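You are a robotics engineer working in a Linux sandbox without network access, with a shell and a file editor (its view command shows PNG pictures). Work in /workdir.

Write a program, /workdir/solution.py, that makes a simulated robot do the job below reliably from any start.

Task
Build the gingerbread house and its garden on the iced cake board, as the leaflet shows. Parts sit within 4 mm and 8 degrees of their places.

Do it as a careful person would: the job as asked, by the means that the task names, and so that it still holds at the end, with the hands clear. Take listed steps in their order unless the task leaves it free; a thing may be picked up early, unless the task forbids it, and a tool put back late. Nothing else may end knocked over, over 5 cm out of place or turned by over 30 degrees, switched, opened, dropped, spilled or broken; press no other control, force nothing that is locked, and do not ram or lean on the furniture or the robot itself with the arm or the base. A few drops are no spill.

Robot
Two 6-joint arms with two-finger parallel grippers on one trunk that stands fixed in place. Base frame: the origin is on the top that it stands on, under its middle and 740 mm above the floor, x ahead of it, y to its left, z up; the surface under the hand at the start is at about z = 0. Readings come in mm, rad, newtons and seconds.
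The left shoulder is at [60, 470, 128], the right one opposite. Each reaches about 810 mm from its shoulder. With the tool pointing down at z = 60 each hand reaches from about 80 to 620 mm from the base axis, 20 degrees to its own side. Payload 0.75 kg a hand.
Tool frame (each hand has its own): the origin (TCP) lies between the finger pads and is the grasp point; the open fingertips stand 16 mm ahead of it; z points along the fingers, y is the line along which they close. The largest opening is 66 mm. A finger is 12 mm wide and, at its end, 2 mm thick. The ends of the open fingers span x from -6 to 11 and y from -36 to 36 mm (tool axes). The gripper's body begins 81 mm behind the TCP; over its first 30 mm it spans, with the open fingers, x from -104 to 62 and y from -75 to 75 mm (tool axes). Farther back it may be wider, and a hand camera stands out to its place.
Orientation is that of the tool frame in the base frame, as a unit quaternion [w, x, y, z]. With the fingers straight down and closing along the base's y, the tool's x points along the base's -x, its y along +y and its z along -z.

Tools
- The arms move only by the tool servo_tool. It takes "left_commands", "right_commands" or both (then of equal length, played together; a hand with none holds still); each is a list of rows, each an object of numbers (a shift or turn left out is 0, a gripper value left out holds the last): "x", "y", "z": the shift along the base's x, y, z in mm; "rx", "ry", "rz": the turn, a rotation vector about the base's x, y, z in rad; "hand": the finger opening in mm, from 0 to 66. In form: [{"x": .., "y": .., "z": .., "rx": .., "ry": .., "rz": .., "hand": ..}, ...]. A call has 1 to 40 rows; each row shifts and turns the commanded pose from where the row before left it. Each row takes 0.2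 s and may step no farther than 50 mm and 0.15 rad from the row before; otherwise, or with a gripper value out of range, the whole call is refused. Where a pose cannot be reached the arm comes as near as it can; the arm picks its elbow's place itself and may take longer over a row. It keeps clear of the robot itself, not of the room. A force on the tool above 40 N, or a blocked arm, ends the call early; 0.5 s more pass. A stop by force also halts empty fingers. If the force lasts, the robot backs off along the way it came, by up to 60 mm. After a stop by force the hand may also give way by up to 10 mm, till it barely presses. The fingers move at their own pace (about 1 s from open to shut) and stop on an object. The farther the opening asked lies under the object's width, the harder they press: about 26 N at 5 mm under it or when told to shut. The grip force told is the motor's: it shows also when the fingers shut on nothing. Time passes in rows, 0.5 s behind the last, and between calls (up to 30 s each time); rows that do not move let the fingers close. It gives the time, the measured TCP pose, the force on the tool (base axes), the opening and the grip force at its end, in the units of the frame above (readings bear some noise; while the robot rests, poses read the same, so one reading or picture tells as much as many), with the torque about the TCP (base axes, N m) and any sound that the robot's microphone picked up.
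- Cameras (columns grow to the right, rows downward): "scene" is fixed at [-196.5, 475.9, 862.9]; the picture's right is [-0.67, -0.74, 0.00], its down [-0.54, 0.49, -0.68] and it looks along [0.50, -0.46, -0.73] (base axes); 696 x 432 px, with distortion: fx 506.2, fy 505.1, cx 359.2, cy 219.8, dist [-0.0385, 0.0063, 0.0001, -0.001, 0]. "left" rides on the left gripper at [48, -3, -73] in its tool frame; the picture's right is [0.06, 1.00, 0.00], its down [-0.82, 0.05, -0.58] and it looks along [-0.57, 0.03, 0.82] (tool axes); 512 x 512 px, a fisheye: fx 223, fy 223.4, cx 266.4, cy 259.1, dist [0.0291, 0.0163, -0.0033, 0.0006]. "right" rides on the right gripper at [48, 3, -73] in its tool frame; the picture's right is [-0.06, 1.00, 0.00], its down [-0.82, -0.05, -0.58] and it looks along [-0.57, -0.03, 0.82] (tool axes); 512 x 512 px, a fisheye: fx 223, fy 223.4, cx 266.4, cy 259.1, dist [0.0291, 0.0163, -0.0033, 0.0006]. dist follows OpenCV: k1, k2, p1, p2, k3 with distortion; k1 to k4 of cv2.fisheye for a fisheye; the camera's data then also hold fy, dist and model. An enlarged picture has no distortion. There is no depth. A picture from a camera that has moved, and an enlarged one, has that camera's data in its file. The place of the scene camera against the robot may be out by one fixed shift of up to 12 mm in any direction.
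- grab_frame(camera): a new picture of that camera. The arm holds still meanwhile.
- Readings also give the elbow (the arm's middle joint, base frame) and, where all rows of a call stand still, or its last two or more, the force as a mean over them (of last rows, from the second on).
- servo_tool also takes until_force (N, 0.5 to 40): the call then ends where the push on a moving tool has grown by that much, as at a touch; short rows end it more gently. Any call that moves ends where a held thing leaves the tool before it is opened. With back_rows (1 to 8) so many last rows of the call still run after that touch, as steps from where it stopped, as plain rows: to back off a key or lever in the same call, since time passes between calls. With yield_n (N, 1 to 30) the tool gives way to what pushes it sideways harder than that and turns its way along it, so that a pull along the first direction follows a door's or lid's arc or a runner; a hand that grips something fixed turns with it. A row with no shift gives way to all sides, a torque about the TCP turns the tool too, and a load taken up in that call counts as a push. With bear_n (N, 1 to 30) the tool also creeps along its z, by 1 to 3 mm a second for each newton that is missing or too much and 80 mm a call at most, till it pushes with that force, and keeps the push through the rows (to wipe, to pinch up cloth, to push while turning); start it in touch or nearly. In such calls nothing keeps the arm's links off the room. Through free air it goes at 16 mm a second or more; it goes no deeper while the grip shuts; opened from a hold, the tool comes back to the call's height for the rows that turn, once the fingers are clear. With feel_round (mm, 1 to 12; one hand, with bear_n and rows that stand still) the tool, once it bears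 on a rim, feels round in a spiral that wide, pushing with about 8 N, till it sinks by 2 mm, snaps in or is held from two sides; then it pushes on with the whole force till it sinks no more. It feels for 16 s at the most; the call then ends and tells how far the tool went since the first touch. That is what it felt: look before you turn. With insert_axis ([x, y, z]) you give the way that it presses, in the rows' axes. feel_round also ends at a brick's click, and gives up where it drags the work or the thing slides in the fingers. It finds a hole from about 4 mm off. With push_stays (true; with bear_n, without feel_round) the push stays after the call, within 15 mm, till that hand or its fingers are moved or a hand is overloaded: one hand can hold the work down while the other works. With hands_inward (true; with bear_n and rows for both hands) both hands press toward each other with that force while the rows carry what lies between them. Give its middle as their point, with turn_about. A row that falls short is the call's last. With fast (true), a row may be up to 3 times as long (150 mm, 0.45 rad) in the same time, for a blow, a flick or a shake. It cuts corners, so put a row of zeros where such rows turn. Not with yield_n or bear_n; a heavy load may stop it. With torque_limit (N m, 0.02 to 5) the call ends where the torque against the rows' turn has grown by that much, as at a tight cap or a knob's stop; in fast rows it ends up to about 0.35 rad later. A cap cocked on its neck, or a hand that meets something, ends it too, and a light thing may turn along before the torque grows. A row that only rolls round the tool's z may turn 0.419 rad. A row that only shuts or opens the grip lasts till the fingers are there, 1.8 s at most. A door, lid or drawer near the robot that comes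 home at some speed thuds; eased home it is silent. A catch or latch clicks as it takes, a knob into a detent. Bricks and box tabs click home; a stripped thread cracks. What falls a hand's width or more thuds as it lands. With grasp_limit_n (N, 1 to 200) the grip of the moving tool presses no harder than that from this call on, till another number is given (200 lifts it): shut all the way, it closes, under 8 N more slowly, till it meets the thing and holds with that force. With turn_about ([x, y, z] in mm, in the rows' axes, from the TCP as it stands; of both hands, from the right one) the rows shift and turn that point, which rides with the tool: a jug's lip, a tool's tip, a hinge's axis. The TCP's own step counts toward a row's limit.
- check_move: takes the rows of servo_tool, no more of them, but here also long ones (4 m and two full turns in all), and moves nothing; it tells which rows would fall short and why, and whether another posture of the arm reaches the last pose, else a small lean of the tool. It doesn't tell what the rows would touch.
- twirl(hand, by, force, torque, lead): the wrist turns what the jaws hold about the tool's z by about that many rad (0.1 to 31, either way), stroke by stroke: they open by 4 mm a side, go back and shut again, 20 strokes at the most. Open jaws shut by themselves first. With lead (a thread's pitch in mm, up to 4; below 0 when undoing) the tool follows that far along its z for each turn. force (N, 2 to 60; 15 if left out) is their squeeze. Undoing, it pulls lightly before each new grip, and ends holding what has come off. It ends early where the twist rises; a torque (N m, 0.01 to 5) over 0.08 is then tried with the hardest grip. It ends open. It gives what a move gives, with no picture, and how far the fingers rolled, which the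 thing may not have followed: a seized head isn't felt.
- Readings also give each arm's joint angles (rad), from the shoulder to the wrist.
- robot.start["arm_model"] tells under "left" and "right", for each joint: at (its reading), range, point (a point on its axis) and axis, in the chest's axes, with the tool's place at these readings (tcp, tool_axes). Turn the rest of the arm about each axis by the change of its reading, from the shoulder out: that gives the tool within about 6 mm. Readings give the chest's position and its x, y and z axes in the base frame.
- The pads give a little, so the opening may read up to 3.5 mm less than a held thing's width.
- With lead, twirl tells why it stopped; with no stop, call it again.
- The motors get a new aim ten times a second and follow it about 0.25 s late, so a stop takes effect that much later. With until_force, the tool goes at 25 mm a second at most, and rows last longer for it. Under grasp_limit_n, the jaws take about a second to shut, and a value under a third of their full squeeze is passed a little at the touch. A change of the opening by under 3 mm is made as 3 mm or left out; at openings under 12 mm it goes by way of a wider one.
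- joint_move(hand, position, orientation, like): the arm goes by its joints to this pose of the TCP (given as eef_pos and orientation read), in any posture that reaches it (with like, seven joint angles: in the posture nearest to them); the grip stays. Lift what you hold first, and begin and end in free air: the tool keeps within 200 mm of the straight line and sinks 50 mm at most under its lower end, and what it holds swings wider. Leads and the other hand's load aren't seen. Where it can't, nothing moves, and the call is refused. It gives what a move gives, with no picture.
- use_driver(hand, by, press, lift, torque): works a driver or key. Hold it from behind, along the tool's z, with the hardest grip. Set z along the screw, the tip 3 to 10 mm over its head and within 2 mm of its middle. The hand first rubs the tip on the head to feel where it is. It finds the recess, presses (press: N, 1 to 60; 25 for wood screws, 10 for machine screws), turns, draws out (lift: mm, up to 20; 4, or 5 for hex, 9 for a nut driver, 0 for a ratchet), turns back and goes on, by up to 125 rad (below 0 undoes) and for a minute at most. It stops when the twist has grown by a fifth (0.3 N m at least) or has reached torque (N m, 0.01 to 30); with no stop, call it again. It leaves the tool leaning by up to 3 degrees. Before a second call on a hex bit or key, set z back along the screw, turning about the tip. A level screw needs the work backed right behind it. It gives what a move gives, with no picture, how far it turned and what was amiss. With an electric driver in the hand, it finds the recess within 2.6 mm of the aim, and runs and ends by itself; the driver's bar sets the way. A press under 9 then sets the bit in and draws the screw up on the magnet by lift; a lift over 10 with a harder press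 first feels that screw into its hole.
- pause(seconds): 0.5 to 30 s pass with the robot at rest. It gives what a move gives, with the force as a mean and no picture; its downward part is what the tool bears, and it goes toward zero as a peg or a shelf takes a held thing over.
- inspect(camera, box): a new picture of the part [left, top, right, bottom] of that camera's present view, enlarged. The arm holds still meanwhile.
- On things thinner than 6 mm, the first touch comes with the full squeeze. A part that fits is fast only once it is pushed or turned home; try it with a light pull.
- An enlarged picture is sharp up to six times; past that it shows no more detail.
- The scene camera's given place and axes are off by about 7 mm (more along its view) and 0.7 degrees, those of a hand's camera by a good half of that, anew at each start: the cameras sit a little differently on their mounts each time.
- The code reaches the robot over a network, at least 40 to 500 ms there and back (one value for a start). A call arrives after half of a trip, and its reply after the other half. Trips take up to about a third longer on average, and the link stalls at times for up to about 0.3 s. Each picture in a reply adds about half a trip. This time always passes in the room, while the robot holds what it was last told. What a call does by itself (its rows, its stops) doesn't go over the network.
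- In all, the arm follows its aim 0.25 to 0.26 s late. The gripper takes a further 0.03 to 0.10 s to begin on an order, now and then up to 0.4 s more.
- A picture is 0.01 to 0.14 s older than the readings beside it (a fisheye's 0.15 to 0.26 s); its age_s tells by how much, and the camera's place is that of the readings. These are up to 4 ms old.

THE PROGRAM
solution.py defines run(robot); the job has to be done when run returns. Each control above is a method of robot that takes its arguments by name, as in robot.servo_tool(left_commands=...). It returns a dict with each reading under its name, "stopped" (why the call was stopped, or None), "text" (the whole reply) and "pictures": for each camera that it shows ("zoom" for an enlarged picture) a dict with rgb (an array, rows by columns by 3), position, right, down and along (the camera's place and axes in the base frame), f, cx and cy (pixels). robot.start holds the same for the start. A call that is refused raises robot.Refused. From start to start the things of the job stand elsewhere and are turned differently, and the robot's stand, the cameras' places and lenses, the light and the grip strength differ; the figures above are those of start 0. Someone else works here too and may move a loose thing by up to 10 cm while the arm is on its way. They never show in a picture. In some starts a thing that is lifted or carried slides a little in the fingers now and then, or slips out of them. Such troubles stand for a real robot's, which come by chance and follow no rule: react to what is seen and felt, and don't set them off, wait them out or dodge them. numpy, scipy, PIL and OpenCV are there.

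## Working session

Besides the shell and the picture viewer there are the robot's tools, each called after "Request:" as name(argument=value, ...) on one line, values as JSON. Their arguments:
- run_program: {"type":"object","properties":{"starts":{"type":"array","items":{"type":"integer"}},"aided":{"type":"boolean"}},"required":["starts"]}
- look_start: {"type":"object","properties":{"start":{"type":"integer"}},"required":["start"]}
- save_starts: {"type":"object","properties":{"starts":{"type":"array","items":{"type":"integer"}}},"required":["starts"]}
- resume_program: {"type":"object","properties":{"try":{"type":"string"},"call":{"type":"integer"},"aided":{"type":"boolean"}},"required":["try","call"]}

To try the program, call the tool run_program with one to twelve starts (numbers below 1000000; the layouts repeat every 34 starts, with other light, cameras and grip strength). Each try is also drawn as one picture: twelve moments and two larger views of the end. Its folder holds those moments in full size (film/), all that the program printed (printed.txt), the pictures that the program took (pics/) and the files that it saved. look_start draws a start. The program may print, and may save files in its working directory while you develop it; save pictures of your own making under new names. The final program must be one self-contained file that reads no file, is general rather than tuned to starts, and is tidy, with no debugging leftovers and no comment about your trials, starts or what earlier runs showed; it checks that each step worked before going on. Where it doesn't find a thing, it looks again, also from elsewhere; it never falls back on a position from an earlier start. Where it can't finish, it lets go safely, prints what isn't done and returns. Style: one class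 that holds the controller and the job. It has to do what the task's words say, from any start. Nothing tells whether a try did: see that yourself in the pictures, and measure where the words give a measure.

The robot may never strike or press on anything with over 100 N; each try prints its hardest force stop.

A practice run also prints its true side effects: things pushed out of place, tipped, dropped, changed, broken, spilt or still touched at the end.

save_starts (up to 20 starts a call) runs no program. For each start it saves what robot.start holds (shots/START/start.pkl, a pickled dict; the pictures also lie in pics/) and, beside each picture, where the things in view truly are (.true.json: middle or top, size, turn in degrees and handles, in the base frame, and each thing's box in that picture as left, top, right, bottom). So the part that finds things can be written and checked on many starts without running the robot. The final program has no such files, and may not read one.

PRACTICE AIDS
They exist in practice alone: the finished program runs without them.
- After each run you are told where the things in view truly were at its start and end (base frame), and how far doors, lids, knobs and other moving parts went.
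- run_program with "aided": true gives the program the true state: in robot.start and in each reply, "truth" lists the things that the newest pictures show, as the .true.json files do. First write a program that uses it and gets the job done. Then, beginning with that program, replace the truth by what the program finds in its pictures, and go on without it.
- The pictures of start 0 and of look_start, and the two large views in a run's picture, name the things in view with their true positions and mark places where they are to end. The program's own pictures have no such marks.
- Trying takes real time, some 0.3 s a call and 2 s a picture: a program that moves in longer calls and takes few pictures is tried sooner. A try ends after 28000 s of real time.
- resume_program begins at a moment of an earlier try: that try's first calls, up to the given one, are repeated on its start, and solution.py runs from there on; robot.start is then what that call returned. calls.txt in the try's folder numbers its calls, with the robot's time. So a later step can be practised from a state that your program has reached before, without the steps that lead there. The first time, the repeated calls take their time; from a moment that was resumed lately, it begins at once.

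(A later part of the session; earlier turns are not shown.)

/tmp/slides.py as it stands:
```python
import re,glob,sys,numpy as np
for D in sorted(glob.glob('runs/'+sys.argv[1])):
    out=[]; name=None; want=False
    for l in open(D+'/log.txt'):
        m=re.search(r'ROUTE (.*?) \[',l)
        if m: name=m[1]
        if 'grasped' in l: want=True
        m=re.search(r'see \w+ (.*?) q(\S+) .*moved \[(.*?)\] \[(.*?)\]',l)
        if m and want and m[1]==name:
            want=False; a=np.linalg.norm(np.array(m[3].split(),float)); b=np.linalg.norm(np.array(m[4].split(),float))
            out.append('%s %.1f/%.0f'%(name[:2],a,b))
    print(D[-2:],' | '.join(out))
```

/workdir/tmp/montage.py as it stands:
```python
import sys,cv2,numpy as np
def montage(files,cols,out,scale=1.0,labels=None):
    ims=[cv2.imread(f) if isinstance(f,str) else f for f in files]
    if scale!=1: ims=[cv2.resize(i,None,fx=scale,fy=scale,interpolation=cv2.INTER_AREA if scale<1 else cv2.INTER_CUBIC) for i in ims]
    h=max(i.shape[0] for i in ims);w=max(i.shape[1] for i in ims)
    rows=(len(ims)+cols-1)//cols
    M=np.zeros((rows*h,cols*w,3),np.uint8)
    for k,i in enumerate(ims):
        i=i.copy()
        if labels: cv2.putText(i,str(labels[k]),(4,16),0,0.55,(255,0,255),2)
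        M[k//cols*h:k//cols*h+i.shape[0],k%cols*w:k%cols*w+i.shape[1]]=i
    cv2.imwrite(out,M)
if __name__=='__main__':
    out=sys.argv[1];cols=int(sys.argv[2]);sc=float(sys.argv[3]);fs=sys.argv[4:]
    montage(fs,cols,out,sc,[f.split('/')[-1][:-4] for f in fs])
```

Request:
run_program(starts=[68,69,72,75,79,80,81,87], aided=true)

```text
start 68: the program ran to its end; ended at 2563 s after 1405 calls; force stops 0; side effects: none; picture: runs/018_start68/film.png
truly, at the start (base frame, mm): iced cake board middle [264.0, -55.0, 15.0], turned -174.0 degrees; doorway gable middle [425.0, 342.0, 64.0], turned -90.0 degrees; gingerbread wall middle [360.0, 342.0, 40.0], turned -90.0 degrees; gingerbread roof middle [245.0, 342.0, 22.0], turned -90.0 degrees; window gable middle [425.0, 198.0, 64.0], turned -90.0 degrees; gingerbread wall middle [360.0, 198.0, 40.0], turned -90.0 degrees; gingerbread roof middle [202.0, 189.0, 22.0], turned -134.0 degrees; split-top tree biscuit middle [359.0, -252.0, 41.0], turned -88.0 degrees; pointed tree biscuit middle [424.0, -250.0, 46.0], turned -88.0 degrees; gingerbread fence middle [285.0, -258.0, 27.0], turned -88.0 degrees; candy cane middle [366.0, -443.0, 46.0], turned -88.0 degrees; split-top tree biscuit middle [363.0, -342.0, 41.0], turned -88.0 degrees; pointed tree biscuit middle [427.0, -340.0, 46.0], turned -88.0 degrees; gingerbread fence middle [288.0, -353.0, 27.0], turned -88.0 degrees; candy cane middle [431.0, -441.0, 46.0], turned -88.0 degrees; chocolate door biscuit middle [214.0, -257.0, 32.0], turned -88.0 degrees
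truly, at the end (base frame, mm): iced cake board middle [265.0, -53.0, 15.0], turned -174.0 degrees; doorway gable middle [266.0, -58.0, 68.0], turned -174.0 degrees; gingerbread wall middle [230.0, -101.0, 44.0], turned 96.0 degrees; gingerbread roof middle [309.0, -93.0, 100.0], turned 96.0 degrees; window gable middle [273.0, -137.0, 68.0], turned 6.0 degrees; gingerbread wall middle [310.0, -93.0, 44.0], turned -85.0 degrees; gingerbread roof middle [230.0, -100.0, 100.0], turned -84.0 degrees; split-top tree biscuit middle [168.0, -112.0, 45.0], turned 96.0 degrees; pointed tree biscuit middle [371.0, -92.0, 50.0], turned 7.0 degrees; gingerbread fence middle [175.0, 37.0, 31.0], turned -174.0 degrees; candy cane middle [293.0, 48.0, 50.0], turned 5.0 degrees; split-top tree biscuit middle [371.0, -92.0, 45.0], turned 96.0 degrees; pointed tree biscuit middle [169.0, -112.0, 50.0], turned -174.0 degrees; gingerbread fence middle [334.0, 53.0, 31.0], turned -174.0 degrees; candy cane middle [216.0, 40.0, 50.0], turned -172.0 degrees; chocolate door biscuit middle [283.0, -25.0, 36.0], turned 95.0 degrees
chimney: the chimney is not where it was
The house and its garden are built.
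17 placed 1405 calls 318 pics 2570 s 439 MB

start 69: the program ran to its end; ended at 2986 s after 1335 calls; force stops 0; side effects: none; picture: runs/018_start69/film.png
truly, at the start (base frame, mm): iced cake board middle [324.0, 8.0, 15.0], turned -86.0 degrees; doorway gable middle [429.0, 401.0, 64.0], turned -89.0 degrees; gingerbread wall middle [364.0, 400.0, 40.0], turned -89.0 degrees; gingerbread roof middle [249.0, 398.0, 22.0], turned -89.0 degrees; window gable middle [431.0, 257.0, 64.0], turned -89.0 degrees; gingerbread wall middle [366.0, 256.0, 40.0], turned -89.0 degrees; gingerbread roof middle [200.0, 256.0, 22.0], turned -167.0 degrees; split-top tree biscuit middle [360.0, -205.0, 41.0], turned -90.0 degrees; pointed tree biscuit middle [425.0, -205.0, 46.0], turned -90.0 degrees; gingerbread fence middle [285.0, -208.0, 27.0], turned -90.0 degrees; candy cane middle [360.0, -397.0, 46.0], turned -90.0 degrees; split-top tree biscuit middle [360.0, -295.0, 41.0], turned -90.0 degrees; pointed tree biscuit middle [425.0, -295.0, 46.0], turned -90.0 degrees; gingerbread fence middle [285.0, -303.0, 27.0], turned -90.0 degrees; candy cane middle [425.0, -397.0, 46.0], turned -90.0 degrees; chocolate door biscuit middle [215.0, -205.0, 32.0], turned -90.0 degrees
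truly, at the end (base frame, mm): iced cake board middle [325.0, 9.0, 15.0], turned -86.0 degrees; doorway gable middle [332.0, 10.0, 66.0], turned 93.0 degrees; gingerbread wall middle [368.0, 54.0, 44.0], turned -176.0 degrees; gingerbread roof middle [319.0, -102.0, 50.0], turned -55.0 degrees; window gable middle [410.0, 16.0, 68.0], turned -86.0 degrees; gingerbread wall middle [373.0, -26.0, 44.0], turned 3.0 degrees; gingerbread roof middle [381.0, -40.0, 94.0], turned -13.0 degrees; split-top tree biscuit middle [360.0, -205.0, 41.0], turned -90.0 degrees; pointed tree biscuit middle [425.0, -205.0, 46.0], turned -90.0 degrees; gingerbread fence middle [285.0, -208.0, 27.0], turned -90.0 degrees; candy cane middle [360.0, -397.0, 46.0], turned -90.0 degrees; split-top tree biscuit middle [360.0, -295.0, 41.0], turned -90.0 degrees; pointed tree biscuit middle [425.0, -295.0, 46.0], turned -90.0 degrees; gingerbread fence middle [285.0, -303.0, 27.0], turned -90.0 degrees; candy cane middle [425.0, -397.0, 46.0], turned -90.0 degrees; chocolate door biscuit middle [299.0, 29.0, 36.0], turned 4.0 degrees
doorway gable: the doorway gable does not go in
roof: a part has slipped out of the fingers
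roof: a move was stopped: out of reach
roof: the roof has swung round in the hand
roof: a move was stopped: stopped in row 9 (right hand): the held thing left the tool; the commanded pose is now the measured one
roof: a part has slipped out of the fingers
roof: the roof is not where it was
Not in place: roof, roof, chimney, split-top tree, split-top tree, pointed tree, pointed tree, fence, fence, lollipop, cane, cane.
5 placed 1335 calls 376 pics 3086 s 1025 MB

start 72: the program ran to its end; ended at 3147 s after 1505 calls; force stops 0; side effects: none; picture: runs/018_start72/film.png
truly, at the start (base frame, mm): iced cake board middle [319.0, -1.0, 15.0], turned -89.0 degrees; doorway gable middle [437.0, 392.0, 64.0], turned -90.0 degrees; gingerbread wall middle [372.0, 392.0, 40.0], turned -90.0 degrees; gingerbread roof middle [272.0, 386.0, 22.0], turned -84.0 degrees; window gable middle [437.0, 248.0, 64.0], turned -90.0 degrees; gingerbread wall middle [372.0, 248.0, 40.0], turned -90.0 degrees; gingerbread roof middle [142.0, 213.0, 18.0], turned 8.0 degrees; split-top tree biscuit middle [360.0, -205.0, 41.0], turned -90.0 degrees; pointed tree biscuit middle [425.0, -205.0, 46.0], turned -90.0 degrees; gingerbread fence middle [285.0, -208.0, 27.0], turned -90.0 degrees; candy cane middle [360.0, -397.0, 46.0], turned -90.0 degrees; split-top tree biscuit middle [360.0, -295.0, 41.0], turned -90.0 degrees; pointed tree biscuit middle [425.0, -295.0, 46.0], turned -90.0 degrees; gingerbread fence middle [285.0, -303.0, 27.0], turned -90.0 degrees; candy cane middle [425.0, -397.0, 46.0], turned -90.0 degrees; chocolate door biscuit middle [215.0, -205.0, 32.0], turned -90.0 degrees
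truly, at the end (base frame, mm): iced cake board middle [322.0, -2.0, 15.0], turned -90.0 degrees; doorway gable middle [327.0, -2.0, 68.0], turned 90.0 degrees; gingerbread wall middle [367.0, 38.0, 44.0], turned -180.0 degrees; gingerbread roof middle [366.0, 38.0, 100.0], turned -180.0 degrees; window gable middle [407.0, -2.0, 68.0], turned -90.0 degrees; gingerbread wall middle [367.0, -43.0, 44.0], turned 0.0 degrees; gingerbread roof middle [368.0, -42.0, 100.0], turned 0.0 degrees; split-top tree biscuit middle [373.0, -104.0, 45.0], turned -180.0 degrees; pointed tree biscuit middle [373.0, 99.0, 50.0], turned -89.0 degrees; gingerbread fence middle [225.0, -82.0, 31.0], turned 90.0 degrees; candy cane middle [225.0, 37.0, 50.0], turned 87.0 degrees; split-top tree biscuit middle [372.0, 100.0, 45.0], turned -180.0 degrees; pointed tree biscuit middle [373.0, -104.0, 50.0], turned -89.0 degrees; gingerbread fence middle [224.0, 79.0, 31.0], turned 90.0 degrees; candy cane middle [224.0, -41.0, 50.0], turned -90.0 degrees; chocolate door biscuit middle [298.0, 19.0, 36.0], turned 0.0 degrees
pointed tree: the pointed tree does not go in
The house and its garden are built.
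17 placed 1505 calls 320 pics 3150 s 385 MB

start 75: the program ran to its end; ended at 2265 s after 1289 calls; force stops 0; side effects: none; picture: runs/018_start75/film.png
truly, at the start (base frame, mm): iced cake board middle [263.0, 27.0, 15.0], turned 176.0 degrees; doorway gable middle [425.0, 392.0, 64.0], turned -90.0 degrees; gingerbread wall middle [360.0, 392.0, 40.0], turned -90.0 degrees; gingerbread roof middle [257.0, 411.0, 22.0], turned 125.0 degrees; window gable middle [425.0, 248.0, 64.0], turned -90.0 degrees; gingerbread wall middle [360.0, 248.0, 40.0], turned -90.0 degrees; gingerbread roof middle [223.0, 227.0, 22.0], turned 6.0 degrees; split-top tree biscuit middle [360.0, -205.0, 41.0], turned -90.0 degrees; pointed tree biscuit middle [425.0, -205.0, 46.0], turned -90.0 degrees; gingerbread fence middle [285.0, -208.0, 27.0], turned -90.0 degrees; candy cane middle [360.0, -397.0, 46.0], turned -90.0 degrees; split-top tree biscuit middle [360.0, -295.0, 41.0], turned -90.0 degrees; pointed tree biscuit middle [425.0, -295.0, 46.0], turned -90.0 degrees; gingerbread fence middle [285.0, -303.0, 27.0], turned -90.0 degrees; candy cane middle [425.0, -397.0, 46.0], turned -90.0 degrees; chocolate door biscuit middle [215.0, -205.0, 32.0], turned -90.0 degrees
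truly, at the end (base frame, mm): iced cake board middle [263.0, 28.0, 15.0], turned 176.0 degrees; doorway gable middle [263.0, 22.0, 68.0], turned -4.0 degrees; gingerbread wall middle [300.0, -20.0, 44.0], turned -94.0 degrees; gingerbread roof middle [300.0, -19.0, 100.0], turned 86.0 degrees; window gable middle [257.0, -57.0, 68.0], turned 176.0 degrees; gingerbread wall middle [221.0, -15.0, 44.0], turned 86.0 degrees; gingerbread roof middle [220.0, -15.0, 100.0], turned -94.0 degrees; split-top tree biscuit middle [158.0, -15.0, 45.0], turned 86.0 degrees; pointed tree biscuit middle [362.0, -30.0, 50.0], turned 176.0 degrees; gingerbread fence middle [350.0, 119.0, 31.0], turned -4.0 degrees; candy cane middle [308.0, 123.0, 50.0], turned -3.0 degrees; split-top tree biscuit middle [362.0, -29.0, 45.0], turned 86.0 degrees; pointed tree biscuit middle [157.0, -15.0, 50.0], turned -5.0 degrees; gingerbread fence middle [190.0, 130.0, 31.0], turned -4.0 degrees; candy cane middle [231.0, 128.0, 50.0], turned 176.0 degrees; chocolate door biscuit middle [285.0, 51.0, 36.0], turned -96.0 degrees
chimney: the chimney lies otherwise than it seemed
cane: the fingers do not get round the cane
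cane: the fingers do not get round the cane
The house and its garden are built.
17 placed 1289 calls 293 pics 2267 s 542 MB

start 79: the program ran to its end; ended at 2623 s after 1349 calls; force stops 0; side effects: none; picture: runs/018_start79/film.png
truly, at the start (base frame, mm): iced cake board middle [299.0, 18.0, 15.0], turned -88.0 degrees; doorway gable middle [425.0, 392.0, 64.0], turned -90.0 degrees; gingerbread wall middle [360.0, 392.0, 40.0], turned -90.0 degrees; gingerbread roof middle [300.0, 405.0, 22.0], turned 92.0 degrees; window gable middle [425.0, 248.0, 64.0], turned -90.0 degrees; gingerbread wall middle [360.0, 248.0, 40.0], turned -90.0 degrees; gingerbread roof middle [161.0, 328.0, 21.0], turned -152.0 degrees; split-top tree biscuit middle [356.0, -198.0, 41.0], turned -89.0 degrees; pointed tree biscuit middle [421.0, -197.0, 46.0], turned -89.0 degrees; gingerbread fence middle [281.0, -203.0, 27.0], turned -89.0 degrees; candy cane middle [360.0, -390.0, 46.0], turned -89.0 degrees; split-top tree biscuit middle [358.0, -288.0, 41.0], turned -89.0 degrees; pointed tree biscuit middle [423.0, -287.0, 46.0], turned -89.0 degrees; gingerbread fence middle [283.0, -297.0, 27.0], turned -89.0 degrees; candy cane middle [425.0, -388.0, 46.0], turned -89.0 degrees; chocolate door biscuit middle [211.0, -201.0, 32.0], turned -89.0 degrees
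truly, at the end (base frame, mm): iced cake board middle [300.0, 19.0, 15.0], turned -88.0 degrees; doorway gable middle [305.0, 19.0, 68.0], turned 92.0 degrees; gingerbread wall middle [346.0, -20.0, 44.0], turned 2.0 degrees; gingerbread roof middle [346.0, -20.0, 100.0], turned 2.0 degrees; window gable middle [384.0, 22.0, 68.0], turned -88.0 degrees; gingerbread wall middle [343.0, 60.0, 44.0], turned -178.0 degrees; gingerbread roof middle [343.0, 60.0, 100.0], turned -178.0 degrees; split-top tree biscuit middle [346.0, 122.0, 45.0], turned -178.0 degrees; pointed tree biscuit middle [346.0, 121.0, 50.0], turned -87.0 degrees; gingerbread fence middle [204.0, -64.0, 31.0], turned 92.0 degrees; candy cane middle [203.0, -23.0, 50.0], turned -89.0 degrees; split-top tree biscuit middle [353.0, -81.0, 45.0], turned 2.0 degrees; pointed tree biscuit middle [354.0, -81.0, 50.0], turned 92.0 degrees; gingerbread fence middle [199.0, 95.0, 31.0], turned 92.0 degrees; candy cane middle [201.0, 55.0, 50.0], turned 90.0 degrees; chocolate door biscuit middle [275.0, 39.0, 36.0], turned 2.0 degrees
chimney: no chimney is found within reach
The house and its garden are built.
17 placed 1349 calls 316 pics 2611 s 593 MB

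start 80: the program ran to its end; ended at 2786 s after 1350 calls; force stops 0; side effects: none; picture: runs/018_start80/film.png
truly, at the start (base frame, mm): iced cake board middle [310.0, -36.0, 15.0], turned -92.0 degrees; doorway gable middle [429.0, 350.0, 64.0], turned -88.0 degrees; gingerbread wall middle [364.0, 348.0, 40.0], turned -88.0 degrees; gingerbread roof middle [202.0, 353.0, 22.0], turned 28.0 degrees; window gable middle [435.0, 206.0, 64.0], turned -88.0 degrees; gingerbread wall middle [370.0, 204.0, 40.0], turned -88.0 degrees; gingerbread roof middle [175.0, 197.0, 22.0], turned 149.0 degrees; split-top tree biscuit middle [360.0, -255.0, 41.0], turned -90.0 degrees; pointed tree biscuit middle [425.0, -255.0, 46.0], turned -90.0 degrees; gingerbread fence middle [285.0, -258.0, 27.0], turned -90.0 degrees; candy cane middle [360.0, -447.0, 46.0], turned -90.0 degrees; split-top tree biscuit middle [360.0, -345.0, 41.0], turned -90.0 degrees; pointed tree biscuit middle [425.0, -345.0, 46.0], turned -90.0 degrees; gingerbread fence middle [285.0, -353.0, 27.0], turned -90.0 degrees; candy cane middle [425.0, -447.0, 46.0], turned -90.0 degrees; chocolate door biscuit middle [215.0, -255.0, 32.0], turned -90.0 degrees
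truly, at the end (base frame, mm): iced cake board middle [310.0, -36.0, 15.0], turned -92.0 degrees; doorway gable middle [315.0, -37.0, 68.0], turned -92.0 degrees; gingerbread wall middle [354.0, -78.0, 44.0], turned -2.0 degrees; gingerbread roof middle [357.0, 2.0, 99.0], turned 178.0 degrees; window gable middle [395.0, -39.0, 68.0], turned 88.0 degrees; gingerbread wall middle [357.0, 1.0, 44.0], turned 178.0 degrees; gingerbread roof middle [354.0, -78.0, 100.0], turned -2.0 degrees; split-top tree biscuit middle [364.0, 63.0, 45.0], turned 177.0 degrees; pointed tree biscuit middle [355.0, -141.0, 50.0], turned 87.0 degrees; gingerbread fence middle [209.0, -111.0, 31.0], turned 88.0 degrees; candy cane middle [214.0, 7.0, 50.0], turned 88.0 degrees; split-top tree biscuit middle [355.0, -140.0, 45.0], turned -3.0 degrees; pointed tree biscuit middle [365.0, 64.0, 50.0], turned 87.0 degrees; gingerbread fence middle [216.0, 49.0, 31.0], turned 87.0 degrees; candy cane middle [210.0, -71.0, 50.0], turned -93.0 degrees; chocolate door biscuit middle [286.0, -14.0, 36.0], turned -2.0 degrees
The house and its garden are built.
17 placed 1350 calls 301 pics 2708 s 425 MB

start 81: the program ran to its end; ended at 1280 s after 677 calls; force stops 0; side effects: none; picture: runs/018_start81/film.png
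truly, at the start (base frame, mm): iced cake board middle [263.0, 6.0, 15.0], turned -167.0 degrees; doorway gable middle [425.0, 411.0, 64.0], turned -90.0 degrees; gingerbread wall middle [360.0, 411.0, 40.0], turned -90.0 degrees; gingerbread roof middle [245.0, 411.0, 22.0], turned -90.0 degrees; window gable middle [425.0, 267.0, 64.0], turned -90.0 degrees; gingerbread wall middle [360.0, 267.0, 40.0], turned -90.0 degrees; gingerbread roof middle [207.0, 258.0, 22.0], turned 104.0 degrees; split-top tree biscuit middle [360.0, -205.0, 41.0], turned -90.0 degrees; pointed tree biscuit middle [425.0, -205.0, 46.0], turned -90.0 degrees; gingerbread fence middle [285.0, -208.0, 27.0], turned -90.0 degrees; candy cane middle [360.0, -397.0, 46.0], turned -90.0 degrees; split-top tree biscuit middle [360.0, -295.0, 41.0], turned -90.0 degrees; pointed tree biscuit middle [425.0, -295.0, 46.0], turned -90.0 degrees; gingerbread fence middle [285.0, -303.0, 27.0], turned -90.0 degrees; candy cane middle [425.0, -397.0, 46.0], turned -90.0 degrees; chocolate door biscuit middle [215.0, -205.0, 32.0], turned -90.0 degrees
truly, at the end (base frame, mm): iced cake board middle [263.0, 6.0, 15.0], turned -167.0 degrees; doorway gable middle [263.0, 1.0, 68.0], turned 13.0 degrees; gingerbread wall middle [234.0, -47.0, 44.0], turned 103.0 degrees; gingerbread roof middle [234.0, -47.0, 100.0], turned -76.0 degrees; window gable middle [282.0, -77.0, 68.0], turned 13.0 degrees; gingerbread wall middle [312.0, -29.0, 44.0], turned 103.0 degrees; gingerbread roof middle [311.0, -28.0, 100.0], turned 104.0 degrees; split-top tree biscuit middle [360.0, -205.0, 41.0], turned -90.0 degrees; pointed tree biscuit middle [425.0, -205.0, 46.0], turned -90.0 degrees; gingerbread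 fence middle [285.0, -208.0, 27.0], turned -90.0 degrees; candy cane middle [360.0, -397.0, 46.0], turned -90.0 degrees; split-top tree biscuit middle [360.0, -295.0, 41.0], turned -90.0 degrees; pointed tree biscuit middle [425.0, -295.0, 46.0], turned -90.0 degrees; gingerbread fence middle [285.0, -303.0, 27.0], turned -90.0 degrees; candy cane middle [425.0, -397.0, 46.0], turned -90.0 degrees; chocolate door biscuit middle [278.0, 36.0, 36.0], turned -77.0 degrees
chimney: the chimney is not where it was
chimney: the chimney is not where it was
chimney: no free way for the right hand
chimney: no free way for the right hand
chimney: no free way for the right hand
chimney: no free way for the right hand
clearing the hands: no free way for the right hand
clearing the hands: no free way for the right hand
clearing the hands: no free way for the right hand
clearing the hands: no free way for the right hand
clearing the hands: no free way for the right hand
clearing the hands: no free way for the right hand
Not in place: chimney, split-top tree, split-top tree, pointed tree, pointed tree, fence, fence, lollipop, cane, cane.
7 placed 677 calls 163 pics 1328 s 414 MB

start 87: the program ran to its end; ended at 2205 s after 1279 calls; force stops 0; side effects: none; picture: runs/018_start87/film.png
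truly, at the start (base frame, mm): iced cake board middle [313.0, -51.0, 15.0], turned -90.0 degrees; doorway gable middle [425.0, 346.0, 64.0], turned -88.0 degrees; gingerbread wall middle [360.0, 344.0, 40.0], turned -88.0 degrees; gingerbread roof middle [245.0, 339.0, 22.0], turned -88.0 degrees; window gable middle [431.0, 202.0, 64.0], turned -88.0 degrees; gingerbread wall middle [366.0, 200.0, 40.0], turned -88.0 degrees; gingerbread roof middle [236.0, 174.0, 22.0], turned 18.0 degrees; split-top tree biscuit middle [360.0, -255.0, 41.0], turned -90.0 degrees; pointed tree biscuit middle [425.0, -255.0, 46.0], turned -90.0 degrees; gingerbread fence middle [285.0, -258.0, 27.0], turned -90.0 degrees; candy cane middle [360.0, -447.0, 46.0], turned -90.0 degrees; split-top tree biscuit middle [360.0, -345.0, 41.0], turned -90.0 degrees; pointed tree biscuit middle [425.0, -345.0, 46.0], turned -90.0 degrees; gingerbread fence middle [285.0, -353.0, 27.0], turned -90.0 degrees; candy cane middle [425.0, -447.0, 46.0], turned -90.0 degrees; chocolate door biscuit middle [215.0, -255.0, 32.0], turned -90.0 degrees
truly, at the end (base frame, mm): iced cake board middle [313.0, -50.0, 15.0], turned -90.0 degrees; doorway gable middle [319.0, -49.0, 68.0], turned -90.0 degrees; gingerbread wall middle [359.0, -89.0, 44.0], turned 0.0 degrees; gingerbread roof middle [359.0, -10.0, 100.0], turned 180.0 degrees; window gable middle [398.0, -50.0, 68.0], turned -90.0 degrees; gingerbread wall middle [359.0, -10.0, 44.0], turned 0.0 degrees; gingerbread roof middle [360.0, -90.0, 99.0], turned 0.0 degrees; split-top tree biscuit middle [362.0, -152.0, 45.0], turned 180.0 degrees; pointed tree biscuit middle [364.0, 52.0, 50.0], turned 90.0 degrees; gingerbread fence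 middle [216.0, -129.0, 31.0], turned -90.0 degrees; candy cane middle [215.0, -88.0, 50.0], turned -91.0 degrees; split-top tree biscuit middle [364.0, 51.0, 45.0], turned 0.0 degrees; pointed tree biscuit middle [362.0, -152.0, 50.0], turned -90.0 degrees; gingerbread fence middle [215.0, 30.0, 31.0], turned 90.0 degrees; candy cane middle [216.0, -11.0, 50.0], turned 90.0 degrees; chocolate door biscuit middle [289.0, -29.0, 36.0], turned 0.0 degrees
The house and its garden are built.
17 placed 1279 calls 300 pics 2229 s 384 MB
```

```bash
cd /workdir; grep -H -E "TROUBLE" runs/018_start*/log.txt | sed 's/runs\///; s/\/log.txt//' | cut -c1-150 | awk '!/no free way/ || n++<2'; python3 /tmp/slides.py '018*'
```

```text
018_start68:[619 1211s] TROUBLE chimney the chimney is not where it was
018_start69:[338 599s] TROUBLE doorway gable the doorway gable does not go in
018_start69:[852 1530s] TROUBLE roof a part has slipped out of the fingers
018_start69:[1052 2175s] TROUBLE roof a move was stopped: out of reach
018_start69:[1108 2316s] TROUBLE roof the roof has swung round in the hand
018_start69:[1183 2546s] TROUBLE roof a move was stopped: stopped in row 9 (right hand): the held thing left the tool; the commanded pose is now the m
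018_start69:[1185 2550s] TROUBLE roof a part has slipped out of the fingers
018_start69:[1331 3079s] TROUBLE roof the roof is not where it was
018_start72:[989 2092s] TROUBLE pointed tree the pointed tree does not go in
018_start75:[572 1043s] TROUBLE chimney the chimney lies otherwise than it seemed
018_start75:[1089 1948s] TROUBLE cane the fingers do not get round the cane
018_start75:[1186 2077s] TROUBLE cane the fingers do not get round the cane
018_start79:[524 1062s] TROUBLE chimney no chimney is found within reach
018_start81:[628 1147s] TROUBLE chimney the chimney is not where it was
018_start81:[675 1266s] TROUBLE chimney the chimney is not where it was
018_start81:[677 1274s] TROUBLE chimney no free way for the right hand
018_start81:[677 1282s] TROUBLE chimney no free way for the right hand
68 wi 1.3/0 | wi 3.4/1 | do 0.4/0 | wa 2.5/1 | wa 1.0/0 | wa 4.1/4 | wa 0.6/0 | do 2.1/1 | do 0.6/2 | do 1.4/1 | ro 0.9/0 | ro 0.7/0 | ch 0.8/0 | sp 1.2/0 | sp 1.2/0 | po 3.6/1 | po 1.1/0 | fe 4.9/1 | fe 5.1/0 | lo 2.2/1 | ca 1.1/1 | ca 2.0/2
69 wi 0.6/0 | do 4.3/2 | wa 3.3/0 | wa 1.4/1 | do 1.9/1 | ro 1.0/0 | ro 0.5/1 | ro 0.5/1 | ro 3.3/3 | ro 0.7/0 | ro 1.1/4 | ro 0.9/1 | ro 4.1/18 | ro 7.8/8
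72 wi 0.5/0 | do 0.9/0 | wa 2.6/1 | wa 0.7/0 | do 2.1/1 | ro 0.3/1 | ro 0.8/1 | ro 4.6/3 | ch 1.9/1 | sp 6.3/1 | sp 1.5/2 | sp 0.5/0 | po 3.3/2 | po 7.0/6 | po 4.3/8 | fe 0.9/1 | fe 1.3/1 | lo 0.5/0 | ca 1.0/0 | ca 0.9/2
75 wi 0.6/0 | do 0.6/0 | wa 5.5/1 | wa 0.5/0 | do 0.7/3 | ro 0.4/1 | ro 0.2/1 | ro 0.4/0 | ro 0.5/0 | ch 0.5/0 | sp 0.3/0 | sp 0.5/0 | po 0.9/0 | po 0.9/0 | fe 0.8/2 | fe 3.7/6 | fe 0.3/0 | fe 1.1/1 | lo 0.9/0 | ca 0.2/0 | ca 0.5/0 | ca 0.5/2 | ca 0.5/0
79 wi 0.5/0 | do 2.5/2 | wa 1.6/1 | wa 1.4/2 | do 1.9/1 | ro 0.2/0 | ro 0.5/0 | ro 0.8/0 | ro 0.4/0 | ch 0.9/1 | sp 1.6/1 | sp 1.6/1 | sp 0.8/1 | po 1.1/1 | po 0.3/0 | po 0.7/1 | fe 0.9/1 | fe 0.4/0 | lo 0.7/1 | ca 1.3/1 | ca 1.0/3
80 wi 2.1/2 | do 0.8/0 | wa 3.2/3 | wa 0.3/1 | wa 1.6/1 | do 1.3/1 | ro 2.9/3 | ro 6.0/5 | ch 0.6/1 | sp 1.8/0 | sp 0.7/0 | po 1.2/1 | po 0.5/0 | po 0.9/1 | fe 1.2/1 | fe 0.6/1 | lo 0.8/1 | ca 0.5/3 | ca 0.9/1
81 wi 0.6/0 | wi 0.8/0 | do 0.8/0 | wa 1.3/1 | wa 1.0/1 | do 2.3/1 | ro 0.7/0 | ro 0.4/1 | ro 0.5/0 | ro 0.6/0
87 wi 1.4/1 | do 1.0/0 | wa 1.0/1 | wa 0.6/0 | wa 0.4/0 | do 1.2/0 | ro 1.1/1 | ro 0.7/0 | ch 0.8/2 | sp 1.0/0 | sp 1.3/1 | po 0.5/1 | po 1.1/0 | fe 1.7/1 | fe 2.2/1 | lo 2.0/1 | ca 0.8/0 | ca 1.7/1
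```

```bash
cd /workdir && grep -H -E "chimney" runs/018_start81/log.txt | sed 's/runs\///; s/\/log.txt//' | cut -c12-200 | head -30; grep -E "NOWAY" runs/018_start81/log.txt | head -3
```

```text
:[78 234s] FOUND chimney [ 156. -233.   -0.] yaw 67 up 1.00 score 0.42 gain 1277
:[622 1135s] ROUTE chimney [('right', array([ 0.,  0., 24.]), array([-0.26,  0.  , -0.97]))] 0.26676019912823423
:[626 1145s]   see r chimney q0.39 [] moved [0. 0. 0.] [0. 0. 0.] 
:[627 1146s]   see r chimney q0.62 ['21/51 0.08'] moved [-1.2 -1.7 -0.4] [ 2.1  0.  -0.1] 
:[628 1147s]   see r chimney q0.38 [] moved [0. 0. 0.] [0. 0. 0.] 
:[628 1147s] TROUBLE chimney the chimney is not where it was
:RuntimeError: the chimney is not where it was
:[670 1250s] FOUND chimney [ 156. -235.    2.] yaw 72 up 1.00 score 0.32 gain 2268
:[670 1250s] ROUTE chimney [('right', array([ 0.,  0., 24.]), array([-0.  , -0.26, -0.97]))] 1.0119078314668997
:[673 1265s]   see r chimney q0.40 [] moved [0. 0. 0.] [0. 0. 0.] 
:[674 1266s]   see r chimney q0.44 ['20/65 0.09'] moved [-6.2  0.6  0.7] [-0.3 -8.8 -6.3] err [6.6 1.1 2.8] 89.1
:[675 1266s]   see r chimney q0.36 [] moved [0. 0. 0.] [0. 0. 0.] err [6.6 1.1 2.8] 89.1
:[675 1266s] TROUBLE chimney the chimney is not where it was
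:RuntimeError: the chimney is not where it was
:[677 1274s] TROUBLE chimney no free way for the right hand
:[677 1282s] TROUBLE chimney no free way for the right hand
:[677 1288s] TROUBLE chimney no free way for the right hand
:[677 1294s] TROUBLE chimney no free way for the right hand
[427 783s] NOWAY 14.0 left [ 17. -14.  98.  -0.  96.  17.] [  98.    6.  133.  -84.   55. -129.] [(6, 40.0), (12, 38.5)]
[677 1269s] NOWAY 14.0 right [ 89. -11. 127. -21.  73. -71.] [ 17. -14.  98.  -0.  96.  17.] [(2, 40.0), (6, 40.0)]
[677 1274s] NOWAY 5.0 right [ 89. -11. 127. -21.  73. -71.] [ 17. -14.  98.  -0.  96.  17.] [(2, 40.0), (6, 40.0)]
```

```bash
cd /workdir && grep -H -E "chimney" runs/018_start{68,75,79}/log.txt | grep -v -E "RuntimeError|raise|see (rl|lr)" | sed 's/runs\/018_start//; s/\/log.txt//' | cut -c1-170 | head -60; python3 tmp/montage.py tmp/m.png 4 0.75 runs/018_start81/v062[678]r.jpg runs/018_start81/v067[345]r.jpg $(ls runs/018_start68/v061[789]r.jpg)
```

```text
68:[82 247s] FOUND chimney [ 238. -249.    8.] yaw 179 up 0.97 score 0.41 gain 998
68:[613 1198s] ROUTE chimney [('right', array([ 0.,  0., 24.]), array([ 0.,  0., -1.]))] 1.4523754968099187
68:[617 1209s]   see r chimney q0.17 [] moved [0. 0. 0.] [0. 0. 0.] 
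68:[618 1210s]   see r chimney q0.52 ['30/66 0.29'] moved [-1.3  1.9  0.3] [ -1.5  -6.2 -21.2] 
68:[619 1211s]   see r chimney q0.30 [] moved [0. 0. 0.] [0. 0. 0.] 
68:[619 1211s] TROUBLE chimney the chimney is not where it was
68:[665 1338s] FOUND chimney [ 250. -241.    9.] yaw 62 up 1.00 score 0.29 gain 3333
68:[665 1338s] ROUTE chimney [('right', array([ 0.,  0., 24.]), array([ 0.,  0., -1.]))] 0.6436220485722528
68:[668 1348s]   see r chimney q0.89 ['335/349 0.26'] moved [ 0.3 -0.4 -0.7] [-1.3  0.1  2.5] 
68:[672 1351s]   see r chimney q0.93 ['391/411 0.34'] moved [-0.1  0.   0. ] [ 0. -0.  0.] 
68:[709 1410s] PLACED chimney attempt 0 True miss 2.44 mm 1.16 deg
68:[1384 2509s]   see l chimney q0.65 ['18/23 0.10'] moved [ 0.1 -0.   0.3] [1.5 0.1 0.8] 
68:[1386 2514s]   see l chimney q0.69 ['10/26 0.24'] moved [ 0.  -0.  -0.2] [0.  0.2 0.2] 
68:[1389 2522s]   see r chimney q0.63 ['28/31 0.16'] moved [ 0.  -0.1 -0. ] [-0.6 -0.1 -1. ] 
68:[1392 2529s]   see r chimney q0.52 ['27/38 0.16'] moved [-0.  0. -0.] [-0.1 -0.1 -0.1] 
68:[1392 2530s] OVER chimney fit 2.49 miss 2.14 mm 1.06 deg
75:[77 223s] FOUND chimney [ 162. -153.    4.] yaw 84 up 0.98 score 0.59 gain 1426
75:[566 1028s] ROUTE chimney [('right', array([ 0.,  0., 24.]), array([ 0.,  0., -1.]))] 0.07369778672206295
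75:[570 1041s]   see r chimney q0.45 ['365/383 0.16'] moved [ 2.3 -3.8  1.6] [-10.7   2.6  22.1] 
75:[571 1042s]   see r chimney q0.97 ['43/47 0.15'] moved [ 2.2 -3.6  1.6] [-10.2   2.5  21.8] 
75:[572 1043s]   see r chimney q0.93 ['321/331 0.14'] moved [ 0.  -0.6  0.1] [-0.7  0.1  0.3] 
75:[572 1043s] TROUBLE chimney the chimney lies otherwise than it seemed
75:[574 1045s] ROUTE chimney [('right', array([ 0.,  0., 24.]), array([ 0.26,  0.  , -0.97]))] 0.1746716775708439
75:[577 1050s]   see r chimney q0.93 ['245/261 0.27'] moved [0.1 0.6 0.4] [ 0.5  0.4 -0.1] 
75:[581 1054s]   see r chimney q0.88 ['221/253 0.13'] moved [-0.1 -0.  -0.1] [ 0.  -0.   0.1] 
75:[615 1120s] PLACED chimney attempt 0 True miss 1.09 mm 0.63 deg
75:[1262 2201s]   see l chimney q0.85 ['25/28 0.12'] moved [-0.1  0.2 -0.1] [ 0.4 -0.5 -0.3] 
75:[1264 2206s]   see l chimney q0.86 ['19/23 0.15'] moved [ 0.3 -0.4 -0.1] [ 0.2  0.  -0.3] 
75:[1267 2215s]   see r chimney q0.78 ['37/40 0.19'] moved [-0.  -0.2 -0.2] [0.1 0.5 0.1] 
75:[1269 2222s]   see r chimney q0.47 ['26/37 0.27'] moved [-0.1  0.1  0. ] [-0.1 -0.2  0.1] 
75:[1269 2222s] OVER chimney fit 2.95 miss 0.78 mm 0.43 deg
79:[74 231s] FOUND chimney [ 129. -153.   22.] yaw 116 up -0.99 score 0.41 gain 265
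79:[524 1062s] TROUBLE chimney no chimney is found within reach
79:[593 1284s] FOUND chimney [ 124. -153.    1.] yaw 96 up 1.00 score 0.35 gain 4696
79:[593 1284s] ROUTE chimney [('right', array([ 0.,  0., 24.]), array([-0.26,  0.  , -0.97]))] 0.3104924204537972
79:[596 1303s]   see r chimney q0.96 ['249/265 0.17'] moved [ 0.3 -0.2  0.7] [-1.  -1.6  6.8] 
79:[600 1306s]   see r chimney q0.84 ['277/299 0.13'] moved [-0.1  0.2 -0.1] [ 0.3 -0.   0. ] 
79:[641 1384s] PLACED chimney attempt 0 True miss 1.55 mm 2.33 deg
79:[1334 2580s]   see r chimney q0.90 ['7/10 0.07'] moved [-0.1 -0.3 -0.5] [ 0.6 -0.1  0. ] 
79:[1337 2588s]   see l chimney q0.70 ['18/24 0.16'] moved [0.7 0.5 0.1] [-0.4  1.6  0.1] 
79:[1339 2593s]   see l chimney q0.76 ['33/43 0.19'] moved [-0.4 -0.1  0.2] [-0.3  0.  -1. ] 
79:[1342 2598s]   see r chimney q0.71 ['21/27 0.18'] moved [-0.2 -0.1 -0.3] [0.4 0.3 0.4] 
79:[1342 2598s] OVER chimney fit 3.07 miss 0.93 mm 0.41 deg
```

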